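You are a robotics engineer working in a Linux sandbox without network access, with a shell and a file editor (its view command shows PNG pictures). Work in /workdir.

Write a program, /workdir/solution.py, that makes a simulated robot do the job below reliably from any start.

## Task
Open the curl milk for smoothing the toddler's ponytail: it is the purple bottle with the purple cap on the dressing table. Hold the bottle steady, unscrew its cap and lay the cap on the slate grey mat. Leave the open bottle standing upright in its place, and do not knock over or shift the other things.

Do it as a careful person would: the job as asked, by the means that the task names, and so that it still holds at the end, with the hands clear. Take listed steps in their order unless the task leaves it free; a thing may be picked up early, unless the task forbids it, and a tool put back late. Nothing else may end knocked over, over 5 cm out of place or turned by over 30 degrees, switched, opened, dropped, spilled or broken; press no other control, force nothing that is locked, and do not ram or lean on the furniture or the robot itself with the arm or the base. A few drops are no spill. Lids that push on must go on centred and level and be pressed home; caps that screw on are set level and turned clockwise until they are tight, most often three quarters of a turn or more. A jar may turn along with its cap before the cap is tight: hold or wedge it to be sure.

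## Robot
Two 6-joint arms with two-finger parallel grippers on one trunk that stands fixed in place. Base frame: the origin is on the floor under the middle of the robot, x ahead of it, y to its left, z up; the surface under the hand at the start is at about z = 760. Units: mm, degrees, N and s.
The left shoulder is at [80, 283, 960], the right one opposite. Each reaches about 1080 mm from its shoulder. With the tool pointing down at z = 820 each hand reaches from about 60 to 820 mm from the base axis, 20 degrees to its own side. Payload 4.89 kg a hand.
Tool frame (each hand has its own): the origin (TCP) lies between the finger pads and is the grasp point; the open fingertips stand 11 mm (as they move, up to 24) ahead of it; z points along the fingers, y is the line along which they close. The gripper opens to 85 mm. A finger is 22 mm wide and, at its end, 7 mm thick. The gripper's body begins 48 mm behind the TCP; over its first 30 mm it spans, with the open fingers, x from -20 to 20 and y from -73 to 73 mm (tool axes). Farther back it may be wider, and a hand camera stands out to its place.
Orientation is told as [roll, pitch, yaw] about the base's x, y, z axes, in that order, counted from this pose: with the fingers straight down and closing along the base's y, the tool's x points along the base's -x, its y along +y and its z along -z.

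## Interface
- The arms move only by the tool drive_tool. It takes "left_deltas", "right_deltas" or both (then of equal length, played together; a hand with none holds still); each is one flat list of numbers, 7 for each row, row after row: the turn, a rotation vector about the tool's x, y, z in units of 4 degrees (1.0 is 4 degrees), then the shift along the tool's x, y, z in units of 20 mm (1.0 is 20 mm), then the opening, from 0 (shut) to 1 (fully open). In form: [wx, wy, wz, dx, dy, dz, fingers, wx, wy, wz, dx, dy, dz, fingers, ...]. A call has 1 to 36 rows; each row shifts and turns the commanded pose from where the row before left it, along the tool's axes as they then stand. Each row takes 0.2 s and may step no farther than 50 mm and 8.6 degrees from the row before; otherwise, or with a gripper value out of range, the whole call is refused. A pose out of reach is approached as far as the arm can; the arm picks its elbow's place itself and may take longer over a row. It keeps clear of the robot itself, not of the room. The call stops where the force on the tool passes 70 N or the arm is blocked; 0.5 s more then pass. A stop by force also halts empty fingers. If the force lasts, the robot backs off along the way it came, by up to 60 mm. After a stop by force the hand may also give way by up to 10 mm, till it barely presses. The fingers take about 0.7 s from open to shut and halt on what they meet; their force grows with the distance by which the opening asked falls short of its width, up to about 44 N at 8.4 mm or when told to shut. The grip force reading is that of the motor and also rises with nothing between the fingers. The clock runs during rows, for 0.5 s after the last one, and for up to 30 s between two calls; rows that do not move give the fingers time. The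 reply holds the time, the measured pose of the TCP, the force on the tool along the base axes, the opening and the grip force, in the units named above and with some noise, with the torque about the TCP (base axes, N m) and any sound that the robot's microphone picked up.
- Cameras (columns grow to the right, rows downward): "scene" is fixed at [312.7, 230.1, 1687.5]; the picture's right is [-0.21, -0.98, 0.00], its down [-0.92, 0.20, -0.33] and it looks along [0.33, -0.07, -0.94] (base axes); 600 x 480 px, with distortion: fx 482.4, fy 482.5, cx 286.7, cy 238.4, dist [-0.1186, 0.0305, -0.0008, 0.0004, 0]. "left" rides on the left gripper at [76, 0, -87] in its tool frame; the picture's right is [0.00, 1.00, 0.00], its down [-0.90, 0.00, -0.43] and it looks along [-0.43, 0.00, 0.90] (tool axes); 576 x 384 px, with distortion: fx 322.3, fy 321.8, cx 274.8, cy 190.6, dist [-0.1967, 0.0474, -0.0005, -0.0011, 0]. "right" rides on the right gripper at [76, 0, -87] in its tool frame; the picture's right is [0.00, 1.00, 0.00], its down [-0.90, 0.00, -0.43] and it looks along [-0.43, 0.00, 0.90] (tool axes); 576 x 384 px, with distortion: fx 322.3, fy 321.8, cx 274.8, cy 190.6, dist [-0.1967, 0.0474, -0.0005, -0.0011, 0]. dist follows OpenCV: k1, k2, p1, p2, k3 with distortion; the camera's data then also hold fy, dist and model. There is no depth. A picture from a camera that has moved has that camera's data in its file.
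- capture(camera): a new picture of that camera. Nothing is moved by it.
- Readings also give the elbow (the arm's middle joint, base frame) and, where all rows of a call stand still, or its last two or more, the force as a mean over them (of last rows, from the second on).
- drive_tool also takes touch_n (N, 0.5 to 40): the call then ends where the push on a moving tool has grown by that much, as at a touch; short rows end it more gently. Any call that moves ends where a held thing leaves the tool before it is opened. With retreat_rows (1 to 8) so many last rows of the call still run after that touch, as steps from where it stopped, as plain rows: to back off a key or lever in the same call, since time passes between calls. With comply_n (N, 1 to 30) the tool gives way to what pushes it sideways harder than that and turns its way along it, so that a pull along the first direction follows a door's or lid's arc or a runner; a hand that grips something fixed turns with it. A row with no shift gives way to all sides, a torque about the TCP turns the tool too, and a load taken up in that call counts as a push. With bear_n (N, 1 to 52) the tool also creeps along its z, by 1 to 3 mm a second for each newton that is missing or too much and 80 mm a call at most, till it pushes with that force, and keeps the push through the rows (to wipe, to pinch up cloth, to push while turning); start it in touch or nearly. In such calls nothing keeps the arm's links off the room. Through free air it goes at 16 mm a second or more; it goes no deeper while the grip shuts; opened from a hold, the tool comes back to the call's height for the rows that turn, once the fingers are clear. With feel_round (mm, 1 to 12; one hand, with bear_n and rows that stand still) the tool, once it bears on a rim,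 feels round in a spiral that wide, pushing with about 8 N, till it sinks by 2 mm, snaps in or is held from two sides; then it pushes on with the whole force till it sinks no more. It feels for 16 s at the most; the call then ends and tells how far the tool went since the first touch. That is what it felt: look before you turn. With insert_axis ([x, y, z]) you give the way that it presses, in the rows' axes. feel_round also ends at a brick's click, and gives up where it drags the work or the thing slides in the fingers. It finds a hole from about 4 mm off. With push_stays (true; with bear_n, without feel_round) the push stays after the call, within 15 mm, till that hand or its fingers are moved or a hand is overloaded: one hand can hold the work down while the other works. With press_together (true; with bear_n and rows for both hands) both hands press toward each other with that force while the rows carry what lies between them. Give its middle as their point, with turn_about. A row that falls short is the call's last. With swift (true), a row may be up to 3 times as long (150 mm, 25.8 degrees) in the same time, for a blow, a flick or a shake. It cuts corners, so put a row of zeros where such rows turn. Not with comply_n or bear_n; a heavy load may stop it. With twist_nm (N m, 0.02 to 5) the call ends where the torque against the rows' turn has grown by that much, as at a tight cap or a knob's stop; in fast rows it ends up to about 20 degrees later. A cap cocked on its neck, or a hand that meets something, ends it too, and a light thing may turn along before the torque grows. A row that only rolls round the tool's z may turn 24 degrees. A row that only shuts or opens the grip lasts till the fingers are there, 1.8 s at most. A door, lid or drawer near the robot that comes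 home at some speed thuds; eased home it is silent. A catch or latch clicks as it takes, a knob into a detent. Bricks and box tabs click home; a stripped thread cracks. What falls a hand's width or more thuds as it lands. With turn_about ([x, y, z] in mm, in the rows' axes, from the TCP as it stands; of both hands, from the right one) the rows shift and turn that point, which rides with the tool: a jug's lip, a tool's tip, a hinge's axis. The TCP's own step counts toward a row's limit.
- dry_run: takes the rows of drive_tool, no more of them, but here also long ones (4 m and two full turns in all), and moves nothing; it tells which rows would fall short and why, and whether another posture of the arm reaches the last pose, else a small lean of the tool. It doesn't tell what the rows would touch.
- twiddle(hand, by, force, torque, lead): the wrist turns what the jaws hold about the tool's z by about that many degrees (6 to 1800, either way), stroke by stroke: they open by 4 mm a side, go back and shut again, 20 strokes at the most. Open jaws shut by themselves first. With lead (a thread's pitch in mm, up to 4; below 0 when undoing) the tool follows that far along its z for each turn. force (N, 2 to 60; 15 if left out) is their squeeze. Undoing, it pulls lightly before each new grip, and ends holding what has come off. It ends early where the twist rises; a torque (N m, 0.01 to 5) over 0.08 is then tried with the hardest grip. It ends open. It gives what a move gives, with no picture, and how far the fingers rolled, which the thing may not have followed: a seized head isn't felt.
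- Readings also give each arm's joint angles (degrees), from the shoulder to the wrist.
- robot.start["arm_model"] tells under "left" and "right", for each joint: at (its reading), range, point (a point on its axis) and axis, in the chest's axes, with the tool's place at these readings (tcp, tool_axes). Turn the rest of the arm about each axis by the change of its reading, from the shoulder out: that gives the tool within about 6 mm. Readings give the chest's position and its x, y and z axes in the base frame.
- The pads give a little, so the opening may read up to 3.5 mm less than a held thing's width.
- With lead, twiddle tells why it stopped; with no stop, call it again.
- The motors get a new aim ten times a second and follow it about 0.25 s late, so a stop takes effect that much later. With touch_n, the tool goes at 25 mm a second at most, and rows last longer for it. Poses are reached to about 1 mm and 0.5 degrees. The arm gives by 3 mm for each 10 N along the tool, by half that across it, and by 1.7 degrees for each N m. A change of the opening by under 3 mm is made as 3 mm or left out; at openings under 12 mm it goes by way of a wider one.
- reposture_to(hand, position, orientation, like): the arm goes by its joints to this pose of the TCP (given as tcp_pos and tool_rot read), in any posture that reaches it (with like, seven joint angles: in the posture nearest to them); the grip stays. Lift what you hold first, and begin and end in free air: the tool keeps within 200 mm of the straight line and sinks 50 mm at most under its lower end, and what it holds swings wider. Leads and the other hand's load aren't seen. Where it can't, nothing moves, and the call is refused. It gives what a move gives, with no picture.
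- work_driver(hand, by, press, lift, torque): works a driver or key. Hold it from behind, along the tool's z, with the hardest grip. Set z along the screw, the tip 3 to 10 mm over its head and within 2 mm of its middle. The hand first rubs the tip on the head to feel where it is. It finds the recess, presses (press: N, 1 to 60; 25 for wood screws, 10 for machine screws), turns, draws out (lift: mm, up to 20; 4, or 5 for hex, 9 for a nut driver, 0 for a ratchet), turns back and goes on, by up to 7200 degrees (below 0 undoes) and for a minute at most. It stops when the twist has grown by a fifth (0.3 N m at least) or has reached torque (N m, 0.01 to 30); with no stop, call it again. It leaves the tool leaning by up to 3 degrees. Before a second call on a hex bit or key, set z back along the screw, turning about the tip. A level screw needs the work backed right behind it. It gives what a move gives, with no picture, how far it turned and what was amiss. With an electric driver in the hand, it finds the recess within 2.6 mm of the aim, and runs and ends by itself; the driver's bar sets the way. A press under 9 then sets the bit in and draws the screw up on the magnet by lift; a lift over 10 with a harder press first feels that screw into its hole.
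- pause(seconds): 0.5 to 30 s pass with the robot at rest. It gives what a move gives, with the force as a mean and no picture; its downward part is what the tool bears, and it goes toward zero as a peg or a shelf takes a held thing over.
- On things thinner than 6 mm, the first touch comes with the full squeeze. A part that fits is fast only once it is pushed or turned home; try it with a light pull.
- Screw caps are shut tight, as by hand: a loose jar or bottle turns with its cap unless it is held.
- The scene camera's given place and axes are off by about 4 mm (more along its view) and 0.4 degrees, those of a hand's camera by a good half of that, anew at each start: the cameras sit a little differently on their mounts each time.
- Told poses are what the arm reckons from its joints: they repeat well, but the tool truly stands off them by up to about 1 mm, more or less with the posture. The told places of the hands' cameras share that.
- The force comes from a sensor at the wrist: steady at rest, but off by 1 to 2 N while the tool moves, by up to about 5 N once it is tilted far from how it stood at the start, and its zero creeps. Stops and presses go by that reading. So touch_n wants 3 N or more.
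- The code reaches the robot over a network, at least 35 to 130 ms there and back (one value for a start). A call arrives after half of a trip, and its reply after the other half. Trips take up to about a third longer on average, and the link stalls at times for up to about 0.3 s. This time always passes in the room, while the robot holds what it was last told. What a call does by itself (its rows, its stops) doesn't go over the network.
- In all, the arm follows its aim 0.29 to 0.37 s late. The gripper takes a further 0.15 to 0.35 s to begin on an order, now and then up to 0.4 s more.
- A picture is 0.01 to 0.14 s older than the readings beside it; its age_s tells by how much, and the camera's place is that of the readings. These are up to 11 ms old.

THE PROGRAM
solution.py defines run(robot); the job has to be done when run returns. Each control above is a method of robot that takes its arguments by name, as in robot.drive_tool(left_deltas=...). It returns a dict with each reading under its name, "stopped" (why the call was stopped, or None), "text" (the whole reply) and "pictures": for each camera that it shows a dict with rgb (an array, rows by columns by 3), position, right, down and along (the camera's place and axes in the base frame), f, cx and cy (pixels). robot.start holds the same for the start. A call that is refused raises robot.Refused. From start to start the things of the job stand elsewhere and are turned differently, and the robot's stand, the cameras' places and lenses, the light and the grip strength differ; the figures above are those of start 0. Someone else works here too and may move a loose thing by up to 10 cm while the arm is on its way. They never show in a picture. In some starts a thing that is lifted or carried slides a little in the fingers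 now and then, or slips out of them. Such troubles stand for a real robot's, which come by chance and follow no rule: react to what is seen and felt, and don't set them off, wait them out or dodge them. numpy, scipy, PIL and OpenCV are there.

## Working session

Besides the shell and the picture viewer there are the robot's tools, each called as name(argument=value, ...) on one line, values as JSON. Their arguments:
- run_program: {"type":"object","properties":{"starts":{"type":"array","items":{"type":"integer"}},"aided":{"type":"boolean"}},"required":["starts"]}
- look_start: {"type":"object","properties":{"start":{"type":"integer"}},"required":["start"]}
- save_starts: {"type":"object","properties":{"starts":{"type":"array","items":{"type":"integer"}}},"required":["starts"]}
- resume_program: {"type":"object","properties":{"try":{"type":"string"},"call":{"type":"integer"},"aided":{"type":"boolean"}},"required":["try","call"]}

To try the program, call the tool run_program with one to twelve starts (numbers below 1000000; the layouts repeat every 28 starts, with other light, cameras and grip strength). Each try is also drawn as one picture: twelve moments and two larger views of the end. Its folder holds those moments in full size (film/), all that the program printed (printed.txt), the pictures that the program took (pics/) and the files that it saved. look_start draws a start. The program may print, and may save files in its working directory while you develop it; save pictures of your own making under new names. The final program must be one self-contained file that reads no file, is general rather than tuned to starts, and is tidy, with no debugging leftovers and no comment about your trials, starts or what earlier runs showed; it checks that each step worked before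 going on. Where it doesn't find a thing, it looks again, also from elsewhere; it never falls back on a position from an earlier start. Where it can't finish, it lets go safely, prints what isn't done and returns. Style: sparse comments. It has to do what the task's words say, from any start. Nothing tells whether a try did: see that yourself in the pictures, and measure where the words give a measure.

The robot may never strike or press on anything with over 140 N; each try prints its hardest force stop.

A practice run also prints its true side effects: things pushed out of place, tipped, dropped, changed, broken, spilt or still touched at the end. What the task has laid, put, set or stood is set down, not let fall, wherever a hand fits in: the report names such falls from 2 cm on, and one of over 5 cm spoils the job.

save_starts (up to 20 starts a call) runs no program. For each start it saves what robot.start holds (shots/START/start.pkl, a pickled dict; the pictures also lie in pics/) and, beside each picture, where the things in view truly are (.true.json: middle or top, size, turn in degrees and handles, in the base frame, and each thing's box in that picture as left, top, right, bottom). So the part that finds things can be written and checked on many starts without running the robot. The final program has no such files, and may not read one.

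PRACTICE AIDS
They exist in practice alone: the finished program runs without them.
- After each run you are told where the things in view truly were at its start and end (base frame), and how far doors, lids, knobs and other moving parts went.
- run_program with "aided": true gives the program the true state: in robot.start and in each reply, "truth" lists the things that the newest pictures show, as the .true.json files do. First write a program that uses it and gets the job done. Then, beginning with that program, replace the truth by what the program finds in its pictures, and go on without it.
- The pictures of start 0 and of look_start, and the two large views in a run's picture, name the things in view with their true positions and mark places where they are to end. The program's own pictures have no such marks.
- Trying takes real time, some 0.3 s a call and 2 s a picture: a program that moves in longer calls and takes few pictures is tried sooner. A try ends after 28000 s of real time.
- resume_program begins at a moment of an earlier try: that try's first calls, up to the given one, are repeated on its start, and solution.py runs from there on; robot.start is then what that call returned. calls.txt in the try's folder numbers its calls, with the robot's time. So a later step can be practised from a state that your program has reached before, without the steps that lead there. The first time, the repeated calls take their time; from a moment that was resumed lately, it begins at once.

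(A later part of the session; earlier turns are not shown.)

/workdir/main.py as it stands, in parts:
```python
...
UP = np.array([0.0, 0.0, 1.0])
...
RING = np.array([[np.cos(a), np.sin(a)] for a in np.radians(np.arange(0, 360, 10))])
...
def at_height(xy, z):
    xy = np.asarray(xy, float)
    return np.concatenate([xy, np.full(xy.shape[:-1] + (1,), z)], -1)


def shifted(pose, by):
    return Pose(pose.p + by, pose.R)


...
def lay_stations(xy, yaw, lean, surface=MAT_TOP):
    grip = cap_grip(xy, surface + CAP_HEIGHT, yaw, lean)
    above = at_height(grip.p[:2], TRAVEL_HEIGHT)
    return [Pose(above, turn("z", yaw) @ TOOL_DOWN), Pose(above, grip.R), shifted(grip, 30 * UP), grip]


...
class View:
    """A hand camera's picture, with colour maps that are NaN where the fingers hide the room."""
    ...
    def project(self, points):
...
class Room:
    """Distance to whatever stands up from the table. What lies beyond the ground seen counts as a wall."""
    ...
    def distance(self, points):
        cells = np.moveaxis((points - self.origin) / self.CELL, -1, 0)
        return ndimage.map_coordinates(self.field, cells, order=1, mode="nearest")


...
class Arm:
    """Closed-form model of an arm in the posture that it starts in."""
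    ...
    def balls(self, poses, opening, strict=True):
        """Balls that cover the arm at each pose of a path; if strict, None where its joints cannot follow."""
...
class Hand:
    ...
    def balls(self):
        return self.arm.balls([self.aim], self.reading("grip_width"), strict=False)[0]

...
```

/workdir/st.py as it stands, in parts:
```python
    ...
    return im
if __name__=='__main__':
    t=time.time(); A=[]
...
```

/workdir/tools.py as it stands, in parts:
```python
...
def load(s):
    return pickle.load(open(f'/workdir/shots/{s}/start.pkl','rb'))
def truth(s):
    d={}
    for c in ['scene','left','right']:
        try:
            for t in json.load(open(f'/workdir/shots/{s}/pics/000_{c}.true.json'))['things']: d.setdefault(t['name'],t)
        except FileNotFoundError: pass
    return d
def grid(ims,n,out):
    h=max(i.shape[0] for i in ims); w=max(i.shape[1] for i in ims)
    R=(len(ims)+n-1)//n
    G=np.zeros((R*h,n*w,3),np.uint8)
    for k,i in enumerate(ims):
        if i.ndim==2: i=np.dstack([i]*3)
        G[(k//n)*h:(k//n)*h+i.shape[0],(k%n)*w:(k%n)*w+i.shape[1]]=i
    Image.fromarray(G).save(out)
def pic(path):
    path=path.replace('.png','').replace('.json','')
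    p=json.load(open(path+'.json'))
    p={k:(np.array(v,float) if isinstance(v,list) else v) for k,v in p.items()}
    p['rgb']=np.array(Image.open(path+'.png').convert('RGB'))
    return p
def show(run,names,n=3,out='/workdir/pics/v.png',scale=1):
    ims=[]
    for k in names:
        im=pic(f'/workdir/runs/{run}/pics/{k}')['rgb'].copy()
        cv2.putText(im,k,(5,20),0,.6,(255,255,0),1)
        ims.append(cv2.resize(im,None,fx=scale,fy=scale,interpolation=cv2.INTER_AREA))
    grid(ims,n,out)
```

```bash
cd /workdir && grep -v survey runs/006_start102/printed.txt | cut -c1-260 | grep -E "plan_|lay_cap|Setback|point_cloud|find_mat"; ls -la --time-style=full-iso runs/006_start*/printed.txt runs/006_start*/cloud*.npy
```

```text
* find_mat (26, array([492.5, 166.2]))
* point_cloud 266134
* point_cloud 242574
* plan_hold -1 gap 13 (array([727.,  86.]), 310, 30, 95)
* plan_unscrew 13 gap 30 (array([727.,  86.]), 130, 0)
* plan_lay -12 gap 8 (array([440, 150]), 345, 0)
* plan_unscrew 12 gap 26 (array([727.,  86.]), 290, 8)
* plan_lay -2 gap 15 (array([425, 135]), 75, 8)
* plan_unscrew 12 gap 26 (array([727.,  86.]), 110, -8)
* plan_lay -4 gap 13 (array([425, 120]), 270, -8)
* plan_unscrew 9 gap 26 (array([727.,  86.]), 270, 16)
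* plan_lay -5 gap 12 (array([425, 135]), 60, 16)
* plan_unscrew 9 gap 26 (array([727.,  86.]), 90, -16)
* plan_lay -8 gap 2 (array([425, 120]), 255, -16)
* plan_unscrew 9 gap 27 (array([727.,  86.]), 270, 24)
* plan_lay -9 gap 5 (array([425, 120]), 60, 24)
* plan_unscrew 8 gap 26 (array([727.,  86.]), 90, -24)
* plan_lay -31 gap 1 (array([500,  45]), 150, -24)
* plan_hold -4 gap 12 (array([727.,  86.]), 310, 33, 105)
* plan_unscrew -inf gap -inf None
* plan_lay -11 gap 7 (array([425, 120]), 0, 0)
* plan_unscrew -5 gap 5 (array([727.,  86.]), 10, 8)
* plan_lay -inf gap -inf None
* plan_unscrew -inf gap -inf None
* plan_lay 3 gap 21 (array([425, 120]), 0, -8)
* plan_unscrew -1 gap 18 (array([727.,  86.]), 350, 16)
* plan_lay -inf gap -inf None
* plan_unscrew -10 gap 1 (array([727.,  86.]), 230, -16)
* plan_lay 11 gap 29 (array([425, 120]), 0, -16)
* plan_unscrew 0 gap 20 (array([727.,  86.]), 350, 24)
* plan_lay 5 gap 8 (array([425, 120]), 180, 24)
* plan_unscrew -9 gap 5 (array([727.,  86.]), 230, -24)
* plan_lay 14 gap 32 (array([425, 120]), 0, -24)
Setback: the bottle does not stand where it was seen.
* find_mat (24, array([492.5, 175.6]))
* point_cloud 264256
* point_cloud 234755
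* plan_hold -13 gap 0 (array([727. ,  85.7]), 325, 33, 105)
* plan_unscrew 5 gap 21 (array([727. ,  85.7]), 150, 0)
* plan_lay -22 gap 1 (array([440, 135]), 285, 0)
* plan_unscrew 2 gap 18 (array([727. ,  85.7]), 290, 8)
* plan_lay -6 gap 8 (array([425, 120]), 90, 8)
* plan_unscrew 2 gap 18 (array([727. ,  85.7]), 110, -8)
* plan_lay -8 gap 7 (array([425, 120]), 285, -8)
* plan_unscrew -1 gap 17 (array([727. ,  85.7]), 270, 16)
* plan_lay -inf gap -inf None
* plan_unscrew -1 gap 17 (array([727. ,  85.7]), 90, -16)
* plan_lay -14 gap 8 (array([440, 105]), 285, -16)
* plan_unscrew -2 gap 16 (array([727. ,  85.7]), 270, 24)
* plan_lay -inf gap -inf None
* plan_unscrew -3 gap 16 (array([727. ,  85.7]), 90, -24)
* plan_lay -inf gap -inf None
* plan_hold -inf gap -inf None
* plan_lay -6 gap 8 (array([425, 120]), 90, 8)
  231.9 lay_cap.travel r 27 [ 426.7  122.9 1110.4] err [ 1.7 -0.2  0.4] [-0.  -0.3  0.2] F [ 0.1 -0.5  0.8] Tz 0.0 w 30.8 32.9  
  233.3 lay_cap.go r 3 [ 427.   122.6 1110.6] err [ 2.  -0.5  0.6] [-0.2 -0.1  0.2] F [-0.1 -0.6  1.2] Tz 0.01 w 30.8 33.2  
  238.2 lay_cap.go r 21 [426.1 122.8 821.5] err [ 1.1 -0.3  0. ] [-0.2 -0.1  0.2] F [ 0.1 -0.3  0.7] Tz 0.01 w 30.8 33.3  
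  243.8 lay_cap.set_down.feel r 26 [430.4 128.  800.6] err [ 5.4  4.9 17.1] [-1.1  0.8  0.3] F [-0.8 -0.7  1. ] Tz 0.02 w 30.8 32.9 stopped in row 26 (right hand): the arm was blocked (forearm on something outside); the commanded pose is now the measured one [
  245.7 lay_cap.set_down.grip r 4 [430.5 127.9 801. ] err [ 0.1 -0.1  0.4] [-0.1  0.  -0. ] F [-0.8 -0.8  0.9] Tz 0.02 w 46.0 0.0  ['the right forearm leant on something, up to 13 N', 'hardest press of base, trunk or arm so far: 82 N', 'stops so far: 1']
  247.2 lay_cap.set_down.go r 4 [424.5 122.  820.5] err [-0.5 -1.1 -1. ] [ 0.1  0.  -0.2] F [-0.4 -0.6  0.7] Tz 0.01 w 46.0 0.1  ['the right forearm leant on something, up to 11 N', 'hardest press of base, trunk or arm so far: 82 N', 'stops so far: 1']
  250.8 lay_cap r 15 [ 425.8  122.7 1109.4] err [ 0.8 -0.4 -0.6] [ 0.1  0.1 -0.2] F [-0.6 -0.1 -0.2] Tz 0.01 w 46.0 0.0  ['hardest press of base, trunk or arm so far: 82 N', 'stops so far: 1']
-rw-r--r-- 1 agent agent 1611374 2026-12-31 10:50:37.271142603 +0000 runs/006_start100/cloud1.npy
-rw-r--r-- 1 agent agent 1197668 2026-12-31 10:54:36.202095668 +0000 runs/006_start100/cloud2.npy
-rw-r--r-- 1 agent agent   10865 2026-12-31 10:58:28.890316680 +0000 runs/006_start100/printed.txt
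-rw-r--r-- 1 agent agent 1216688 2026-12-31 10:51:07.460169139 +0000 runs/006_start101/cloud1.npy
-rw-r--r-- 1 agent agent 1288244 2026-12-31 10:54:39.029671121 +0000 runs/006_start101/cloud2.npy
-rw-r--r-- 1 agent agent    9863 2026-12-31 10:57:54.962247173 +0000 runs/006_start101/printed.txt
-rw-r--r-- 1 agent agent 1596932 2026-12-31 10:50:05.071060552 +0000 runs/006_start102/cloud1.npy
-rw-r--r-- 1 agent agent 1455572 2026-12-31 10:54:07.496717433 +0000 runs/006_start102/cloud2.npy
-rw-r--r-- 1 agent agent 1585664 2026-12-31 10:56:56.089151785 +0000 runs/006_start102/cloud3.npy
-rw-r--r-- 1 agent agent 1408658 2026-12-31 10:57:34.847154039 +0000 runs/006_start102/cloud4.npy
-rw-r--r-- 1 agent agent   15115 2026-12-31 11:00:45.070255306 +0000 runs/006_start102/printed.txt
-rw-r--r-- 1 agent agent 1670708 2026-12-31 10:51:27.587178670 +0000 runs/006_start103/cloud1.npy
-rw-r--r-- 1 agent agent 1459112 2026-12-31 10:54:29.080429106 +0000 runs/006_start103/cloud2.npy
-rw-r--r-- 1 agent agent   10181 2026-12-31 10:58:06.922247745 +0000 runs/006_start103/printed.txt
-rw-r--r-- 1 agent agent 1262114 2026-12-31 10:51:02.759112123 +0000 runs/006_start104/cloud1.npy
-rw-r--r-- 1 agent agent 1596842 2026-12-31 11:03:35.876094203 +0000 runs/006_start104/cloud10.npy
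-rw-r--r-- 1 agent agent 1179728 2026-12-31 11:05:17.702208176 +0000 runs/006_start104/cloud11.npy
-rw-r--r-- 1 agent agent 1539902 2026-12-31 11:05:35.775420117 +0000 runs/006_start104/cloud12.npy
-rw-r--r-- 1 agent agent 1576436 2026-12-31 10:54:43.760259650 +0000 runs/006_start104/cloud2.npy
-rw-r--r-- 1 agent agent 1230494 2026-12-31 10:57:03.108747295 +0000 runs/006_start104/cloud3.npy
-rw-r--r-- 1 agent agent 1531682 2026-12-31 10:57:41.311292132 +0000 runs/006_start104/cloud4.npy
-rw-r--r-- 1 agent agent 1202846 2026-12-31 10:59:15.258064143 +0000 runs/006_start104/cloud5.npy
-rw-r--r-- 1 agent agent 1490384 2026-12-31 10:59:36.729092827 +0000 runs/006_start104/cloud6.npy
-rw-r--r-- 1 agent agent 1232942 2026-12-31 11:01:14.493792088 +0000 runs/006_start104/cloud7.npy
-rw-r--r-- 1 agent agent 1623650 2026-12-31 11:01:35.122580017 +0000 runs/006_start104/cloud8.npy
-rw-r--r-- 1 agent agent 1222514 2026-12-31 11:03:09.355009844 +0000 runs/006_start104/cloud9.npy
-rw-r--r-- 1 agent agent   25735 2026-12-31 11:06:10.655217152 +0000 runs/006_start104/printed.txt
-rw-r--r-- 1 agent agent 1598330 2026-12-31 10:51:26.572786508 +0000 runs/006_start105/cloud1.npy
-rw-r--r-- 1 agent agent 1493720 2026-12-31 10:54:50.866238372 +0000 runs/006_start105/cloud2.npy
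-rw-r--r-- 1 agent agent    9158 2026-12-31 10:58:16.322248195 +0000 runs/006_start105/printed.txt
-rw-r--r-- 1 agent agent 1409300 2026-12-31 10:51:05.183104835 +0000 runs/006_start106/cloud1.npy
-rw-r--r-- 1 agent agent 1634672 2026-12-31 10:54:18.275214485 +0000 runs/006_start106/cloud2.npy
-rw-r--r-- 1 agent agent   10588 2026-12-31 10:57:47.322381399 +0000 runs/006_start106/printed.txt
-rw-r--r-- 1 agent agent 1339808 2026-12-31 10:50:25.745170458 +0000 runs/006_start107/cloud1.npy
-rw-r--r-- 1 agent agent 1515320 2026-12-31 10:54:04.087613604 +0000 runs/006_start107/cloud2.npy
-rw-r--r-- 1 agent agent   10263 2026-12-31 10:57:44.694246683 +0000 runs/006_start107/printed.txt
-rw-r--r-- 1 agent agent 1362050 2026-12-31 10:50:50.010226858 +0000 runs/006_start108/cloud1.npy
-rw-r--r-- 1 agent agent 1496774 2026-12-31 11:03:18.182140917 +0000 runs/006_start108/cloud10.npy
-rw-r--r-- 1 agent agent 1320122 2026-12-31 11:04:44.729056622 +0000 runs/006_start108/cloud11.npy
-rw-r--r-- 1 agent agent 1450136 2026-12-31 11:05:12.209529141 +0000 runs/006_start108/cloud12.npy
-rw-r--r-- 1 agent agent 1487402 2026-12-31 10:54:02.891607241 +0000 runs/006_start108/cloud2.npy
-rw-r--r-- 1 agent agent 1333430 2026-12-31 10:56:11.750680376 +0000 runs/006_start108/cloud3.npy
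-rw-r--r-- 1 agent agent 1486910 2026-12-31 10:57:10.530853465 +0000 runs/006_start108/cloud4.npy
-rw-r--r-- 1 agent agent 1317440 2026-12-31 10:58:40.200947754 +0000 runs/006_start108/cloud5.npy
-rw-r--r-- 1 agent agent 1434434 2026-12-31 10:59:10.259628705 +0000 runs/006_start108/cloud6.npy
-rw-r--r-- 1 agent agent 1389392 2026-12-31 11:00:34.632209139 +0000 runs/006_start108/cloud7.npy
-rw-r--r-- 1 agent agent 1512230 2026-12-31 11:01:04.127601311 +0000 runs/006_start108/cloud8.npy
-rw-r--r-- 1 agent agent 1361756 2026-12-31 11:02:45.981351685 +0000 runs/006_start108/cloud9.npy
-rw-r--r-- 1 agent agent   23259 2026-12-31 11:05:41.842269493 +0000 runs/006_start108/printed.txt
-rw-r--r-- 1 agent agent 1748804 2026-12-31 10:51:22.747051428 +0000 runs/006_start109/cloud1.npy
-rw-r--r-- 1 agent agent 1513892 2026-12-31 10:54:28.970237326 +0000 runs/006_start109/cloud2.npy
-rw-r--r-- 1 agent agent   10778 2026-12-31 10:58:23.198248523 +0000 runs/006_start109/printed.txt
-rw-r--r-- 1 agent agent 1309418 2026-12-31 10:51:24.452276849 +0000 runs/006_start110/cloud1.npy
-rw-r--r-- 1 agent agent 1573220 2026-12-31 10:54:57.755413285 +0000 runs/006_start110/cloud2.npy
-rw-r--r-- 1 agent agent   10164 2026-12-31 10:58:24.934248606 +0000 runs/006_start110/printed.txt
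-rw-r--r-- 1 agent agent 1459322 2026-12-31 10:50:22.986225566 +0000 runs/006_start111/cloud1.npy
-rw-r--r-- 1 agent agent 1415198 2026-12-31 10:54:05.630236210 +0000 runs/006_start111/cloud2.npy
-rw-r--r-- 1 agent agent    2283 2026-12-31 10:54:05.650236211 +0000 runs/006_start111/printed.txt
```

View /workdir/runs/006_start102/film.png

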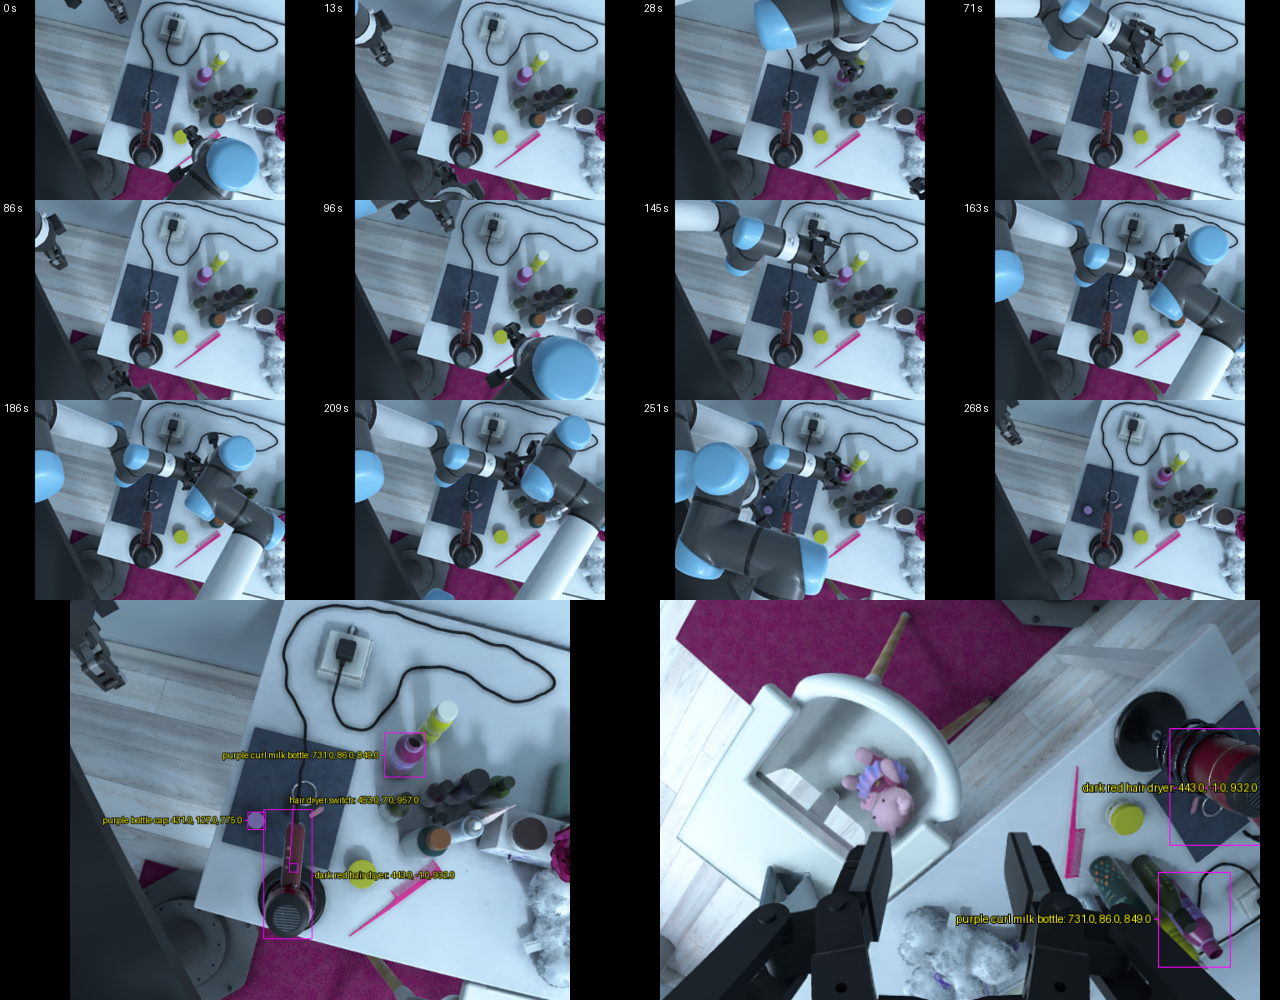

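```bash
cd /workdir && sed -n 40,80p st.py; cat > dc.py <<'E'
import numpy as np, cv2, sys
from tools import grid
def hm(P,x0=200,x1=1000,y0=-600,y1=600,c=2):
    H=np.zeros(((x1-x0)//c,(y1-y0)//c),np.float32)
    m=(P[:,0]>x0)&(P[:,0]<x1-1)&(P[:,1]>y0)&(P[:,1]<y1-1); P=P[m]
    np.maximum.at(H,(((x1-P[:,0])//c).astype(int).clip(0,H.shape[0]-1),((y1-P[:,1])//c).astype(int).clip(0,H.shape[1]-1)),P[:,2])
    im=cv2.applyColorMap(np.clip((H-750)/300*255,0,255).astype(np.uint8),cv2.COLORMAP_TURBO)[...,::-1].copy(); im[H==0]=255
    return im
def cl(run,k=1):
    return np.vstack([np.load(f'/workdir/runs/{run}/cloud{i}.npy') for i in (k,k+1)]).astype(float)
if __name__=='__main__':
    ims=[]
    for a in sys.argv[1:]:
        r,k=a.split(':'); im=hm(cl(r,int(k))); cv2.putText(im,a,(5,15),0,.5,(0,0,0),1); ims.append(im)
    grid(ims,2,'pics/c.png')
E
python dc.py 006_start102:1 006_start102:3 006_start104:1 006_start108:1 006_start100:1 005_start7:1
ls runs/006_start104/pics | grep png | sed -n 33,38p;  ls runs/006_start108/pics | grep png | sed -n 33,40p; ls runs/006_start102/pics | grep png | sed -n 33,38p
```

```text
    vs=[V(p) for p in ps]
    u,w=np.meshgrid(np.arange(SIZE[0]),np.arange(SIZE[1]))
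    rays=np.dstack([u,w,np.ones_like(u)])@np.linalg.inv(K).T
    for v in vs:
        o=sorted(vs,key=lambda a:np.linalg.norm(a.c-v.c))[1:6]
        zs=v.c[2]-1/np.linspace(1/(v.c[2]+20),1/(v.c[2]-1070),130)
        v.z,v.s=heights(v,o,zs)
        v.good=(v.s>1.0)&(v.e>2.5*v.floor)&(v.ok>0)
        d=rays[v.good]@v.R.T
        v.P=v.c+d*((v.z[v.good]-v.c[2])/d[:,2])[:,None]
    out=[]
    for v in vs:
        P=v.P[v.P[:,2]>700]; n=np.zeros(len(P))
        for o in vs:
            if o is v: continue
            q=(P-o.c)@o.R@K.T; q=np.round(q[:,:2]/np.maximum(q[:,2:],1)).astype(int)
            x=q[:,0].clip(0,SIZE[0]-1); y=q[:,1].clip(0,SIZE[1]-1)
            n+=(x==q[:,0])&(y==q[:,1])&o.good[y,x]&(np.abs(o.z[y,x]-P[:,2])<6)
        out.append(np.c_[P,n])
    return np.concatenate(out),vs
def draw(P,out=None):
    M=np.zeros((850,1400),np.float32)
    P=P[np.argsort(P[:,2])]
    r=(1100-P[:,0]).astype(int); c=(700-P[:,1]).astype(int); k=(r>=0)&(r<850)&(c>=0)&(c<1400)
    M[r[k],c[k]]=P[k,2]; M=cv2.dilate(M,np.ones((2,2)))
    im=cv2.applyColorMap(np.clip((M-740)/310*255,0,255).astype(np.uint8),cv2.COLORMAP_TURBO)[...,::-1].copy(); im[M==0]=0
    for x in range(300,1100,100): cv2.line(im,(0,1100-x),(1500,1100-x),(70,70,70),1); cv2.putText(im,str(x),(0,1100-x),0,.5,(255,255,0))
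    for y in range(-700,700,100): cv2.line(im,(700-y,0),(700-y,1100),(70,70,70),1); cv2.putText(im,str(y),(700-y,15),0,.5,(255,255,0))
    for i,z in enumerate(range(760,1060,40)):
        col=cv2.applyColorMap(np.uint8([[(z-740)/310*255]]),cv2.COLORMAP_TURBO)[0,0,::-1]
        cv2.putText(im,str(z),(60+i*50,840),0,.6,[int(a) for a in col],2)
    if out: Image.fromarray(im).save(out)
    return im
if __name__=='__main__':
    t=time.time(); A=[]
    for h in ('left','right'):
        fs=[f for f in sorted(glob.glob(f'runs/004_start0/pics/*{h}.png')) if 3<int(f.split('/')[-1][:3])<60]
        P,vs=cloud([pic(f) for f in fs]); A.append(P); print([round(v.floor,3) for v in vs])
    P=np.concatenate(A); print(time.time()-t,len(P))
    np.save('cl.npy',P)
    draw(P[P[:,3]>=2],'pics/v.png')
053_right.png
057_left.png
059_left.png
064_left.png
065_right.png
067_left.png
053_right.png
057_right.png
059_right.png
061_right.png
064_right.png
066_right.png
074_left.png
075_right.png
053_right.png
057_left.png
059_left.png
064_left.png
065_right.png
067_left.png
```

View /workdir/pics/c.png

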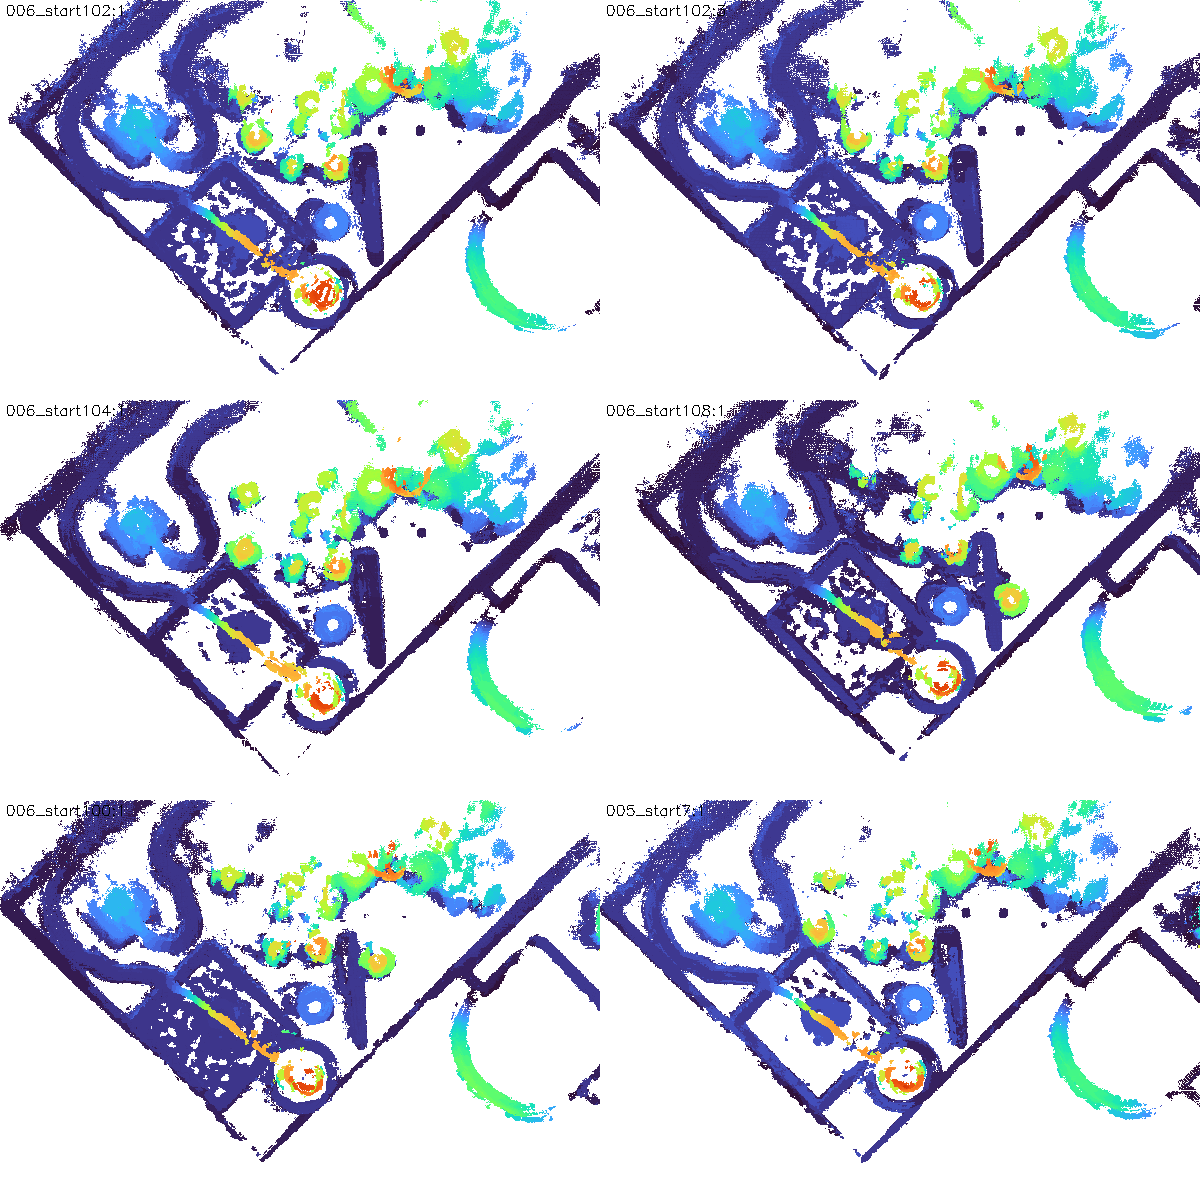

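```bash
cd /workdir && cat > t4.py <<'E'
from main import *
from tools import *
from dc import cl
np.set_printoptions(suppress=True,precision=0,linewidth=200)
d=load(0); arms={h:Arm(d['arm_model'][h],np.array(d['chest position'])) for h in ('left','right')}
A=arms['right']; print(vars(A))
names=['up']*8+['elb']*4+['fore']*14+['w1']*6+['w2']*5+['w3']*7+['pad']*12+['kn']*4+['lnk']*8+['palm']*3+['cam','stalk']
for k in (1,3):
    P=cl('006_start102',k); m=np.linalg.norm(P[:,:2]-[416,-37],axis=1)<60
    Q=P[m]; r=np.linalg.norm(Q[:,:2]-[416,-37],axis=1)
    for z in range(940,1040,10): 
        s=(Q[:,2]>=z)&(Q[:,2]<z+10); print(z,s.sum(),np.percentile(r[s],[5,50,95]) if s.any() else '')
    room=Room(P,[a.base for a in arms.values()],np.array([727,86.]),42)
    for dz in (20,10,0):
        g=shifted(lay_stations(np.array([425.,120]),90,8)[-1],dz*UP)
        B=A.balls([g],46)[0]; gap=room.distance(B[:,:3])-B[:,3]
        print(g.p,[(n,b.round().tolist(),round(x)) for n,b,x in zip(names,B,gap) if x<25])
for s in (102,):
    pass
print({k:v for k,v in truth(0).items() if 'dryer' in k})
E
python t4.py; python - <<'E'
import sys; sys.path.insert(0,'/workdir')
from tools import *
from main import *
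ims=[]
for run,k,b in [('006_start104','057_left',(701,112)),('006_start104','059_left',(701,112)),('006_start108','057_right',(606,-220)),('006_start108','066_right',(606,-220)),('006_start102','059_left',(727,84))]:
    p=pic(f'runs/{run}/pics/{k}'); v=View(p,85); im=p['rgb'].copy()
    for z,r in ((760,26),(880,26),(921,16),(941,16)):
        for q in v.project(at_height(np.array(b)+r*RING,z)): cv2.circle(im,tuple(int(round(a)) for a in q),0,(255,255,0),-1)
    cv2.putText(im,run+k,(5,20),0,.6,(255,255,0),1)
    ims+= [im,(np.dstack([np.nan_to_num(v.purple),np.nan_to_num(v.lilac),np.isnan(v.lilac)*.4])*255).astype(np.uint8)]
grid(ims,2,'pics/v.png')
E
```

```text
{'base': array([  60., -420.,  960.]), 'offset': array([  0., 138., 138.,   7.,   7., 134., 134.]), 'upper': np.float64(425.0067952671789), 'fore': np.float64(392.06308113919073), 'hand': np.float64(242.0840699999999), 'wrist': np.float64(100.05559980448422)}
940 126 [30. 34. 57.]
950 193 [52. 58. 60.]
960 330 [26. 31. 35.]
970 305 [30. 37. 45.]
980 484 [20. 33. 40.]
990 2420 [ 7. 20. 32.]
1000 258 [ 4.  9. 17.]
1010 0 
1020 0 
1030 0 
[425. 123. 811.] [('lnk', [480.0, 136.0, 854.0, 15.0], 21), ('lnk', [480.0, 122.0, 856.0, 15.0], 13), ('lnk', [480.0, 140.0, 885.0, 15.0], 25), ('lnk', [480.0, 127.0, 887.0, 15.0], 15), ('cam', [425.0, 57.0, 920.0, 21.0], 8)]
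[425. 123. 801.] [('fore', [448.0, -3.0, 1051.0, 40.0], 23), ('w1', [463.0, -17.0, 1051.0, 42.0], 22), ('w1', [441.0, 4.0, 1051.0, 42.0], 21), ('lnk', [480.0, 136.0, 844.0, 15.0], 21), ('lnk', [480.0, 122.0, 846.0, 15.0], 13), ('lnk', [480.0, 140.0, 875.0, 15.0], 25), ('lnk', [480.0, 127.0, 877.0, 15.0], 15), ('cam', [425.0, 57.0, 910.0, 21.0], 8)]
[425. 123. 791.] [('fore', [432.0, -20.0, 1060.0, 40.0], 22), ('fore', [448.0, -3.0, 1041.0, 40.0], 15), ('w1', [463.0, -17.0, 1041.0, 42.0], 14), ('w1', [441.0, 4.0, 1041.0, 42.0], 13), ('w1', [420.0, 24.0, 1041.0, 42.0], 19), ('lnk', [480.0, 136.0, 834.0, 15.0], 21), ('lnk', [480.0, 122.0, 836.0, 15.0], 13), ('lnk', [480.0, 140.0, 865.0, 15.0], 25), ('lnk', [480.0, 127.0, 867.0, 15.0], 15), ('cam', [425.0, 57.0, 900.0, 21.0], 8)]
940 233 [30. 39. 59.]
950 255 [51. 58. 60.]
960 534 [20. 31. 37.]
970 572 [31. 36. 40.]
980 359 [22. 30. 41.]
990 921 [13. 24. 32.]
1000 171 [ 5. 10. 23.]
1010 0 
1020 0 
1030 0 
[425. 123. 811.] [('lnk', [480.0, 136.0, 854.0, 15.0], 21), ('lnk', [480.0, 122.0, 856.0, 15.0], 12), ('lnk', [480.0, 140.0, 885.0, 15.0], 25), ('lnk', [480.0, 127.0, 887.0, 15.0], 15), ('cam', [425.0, 57.0, 920.0, 21.0], 9)]
[425. 123. 801.] [('fore', [448.0, -3.0, 1051.0, 40.0], 25), ('w1', [463.0, -17.0, 1051.0, 42.0], 23), ('w1', [441.0, 4.0, 1051.0, 42.0], 22), ('lnk', [480.0, 136.0, 844.0, 15.0], 21), ('lnk', [480.0, 122.0, 846.0, 15.0], 12), ('lnk', [480.0, 140.0, 875.0, 15.0], 25), ('lnk', [480.0, 127.0, 877.0, 15.0], 15), ('cam', [425.0, 57.0, 910.0, 21.0], 9)]
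[425. 123. 791.] [('fore', [432.0, -20.0, 1060.0, 40.0], 23), ('fore', [448.0, -3.0, 1041.0, 40.0], 17), ('w1', [463.0, -17.0, 1041.0, 42.0], 15), ('w1', [441.0, 4.0, 1041.0, 42.0], 15), ('w1', [420.0, 24.0, 1041.0, 42.0], 20), ('lnk', [480.0, 136.0, 834.0, 15.0], 21), ('lnk', [480.0, 122.0, 836.0, 15.0], 12), ('lnk', [480.0, 140.0, 865.0, 15.0], 25), ('lnk', [480.0, 127.0, 867.0, 15.0], 15), ('cam', [425.0, 57.0, 900.0, 21.0], 9)]
{'hair dryer switch': {'name': 'hair dryer switch', 'centre': [453.0, 8.0, 957.0], 'handles': [[453.0, 8.0, 958.0]], 'moves': 'slides', 'axis': [0.56, 0.81, 0.15], 'now': -0.0, 'shut_open': [0.0, 24.0], 'box': [401, 283, 410, 292]}, 'dark red hair dryer': {'name': 'dark red hair dryer', 'centre': [443.0, -1.0, 932.0], 'size': [170.0, 71.0, 155.0], 'yaw': 55.0, 'tilt': 9, 'foot_top_z': [841.0, 1023.0], 'box': [350, 266, 476, 332]}, 'hair dryer plug': {'name': 'hair dryer plug', 'centre': [750.0, 325.0, 808.0], 'size': [36.0, 40.0, 43.0], 'yaw': -45.0, 'tilt': 0, 'foot_top_z': [786.0, 829.0], 'box': [183, 182, 211, 207]}, 'hair dryer cord': {'name': 'hair dryer cord', 'centre': [810.0, 242.0, 782.0], 'corners': [[1019.0, 244.0, 763.0], [668.0, 426.0, 763.0], [501.0, 83.0, 950.0], [1118.0, 67.0, 763.0]], 'top_z': 953.0, 'box': [135, 48, 352, 270]}, 'spiral dryer stand': {'name': 'spiral dryer stand', 'centre': [416.0, -37.0, 839.0], 'size': [130.0, 130.0, 157.0], 'yaw': -45.0, 'tilt': 0, 'foot_top_z': [760.0, 917.0], 'box': [377, 283, 452, 358]}}
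```

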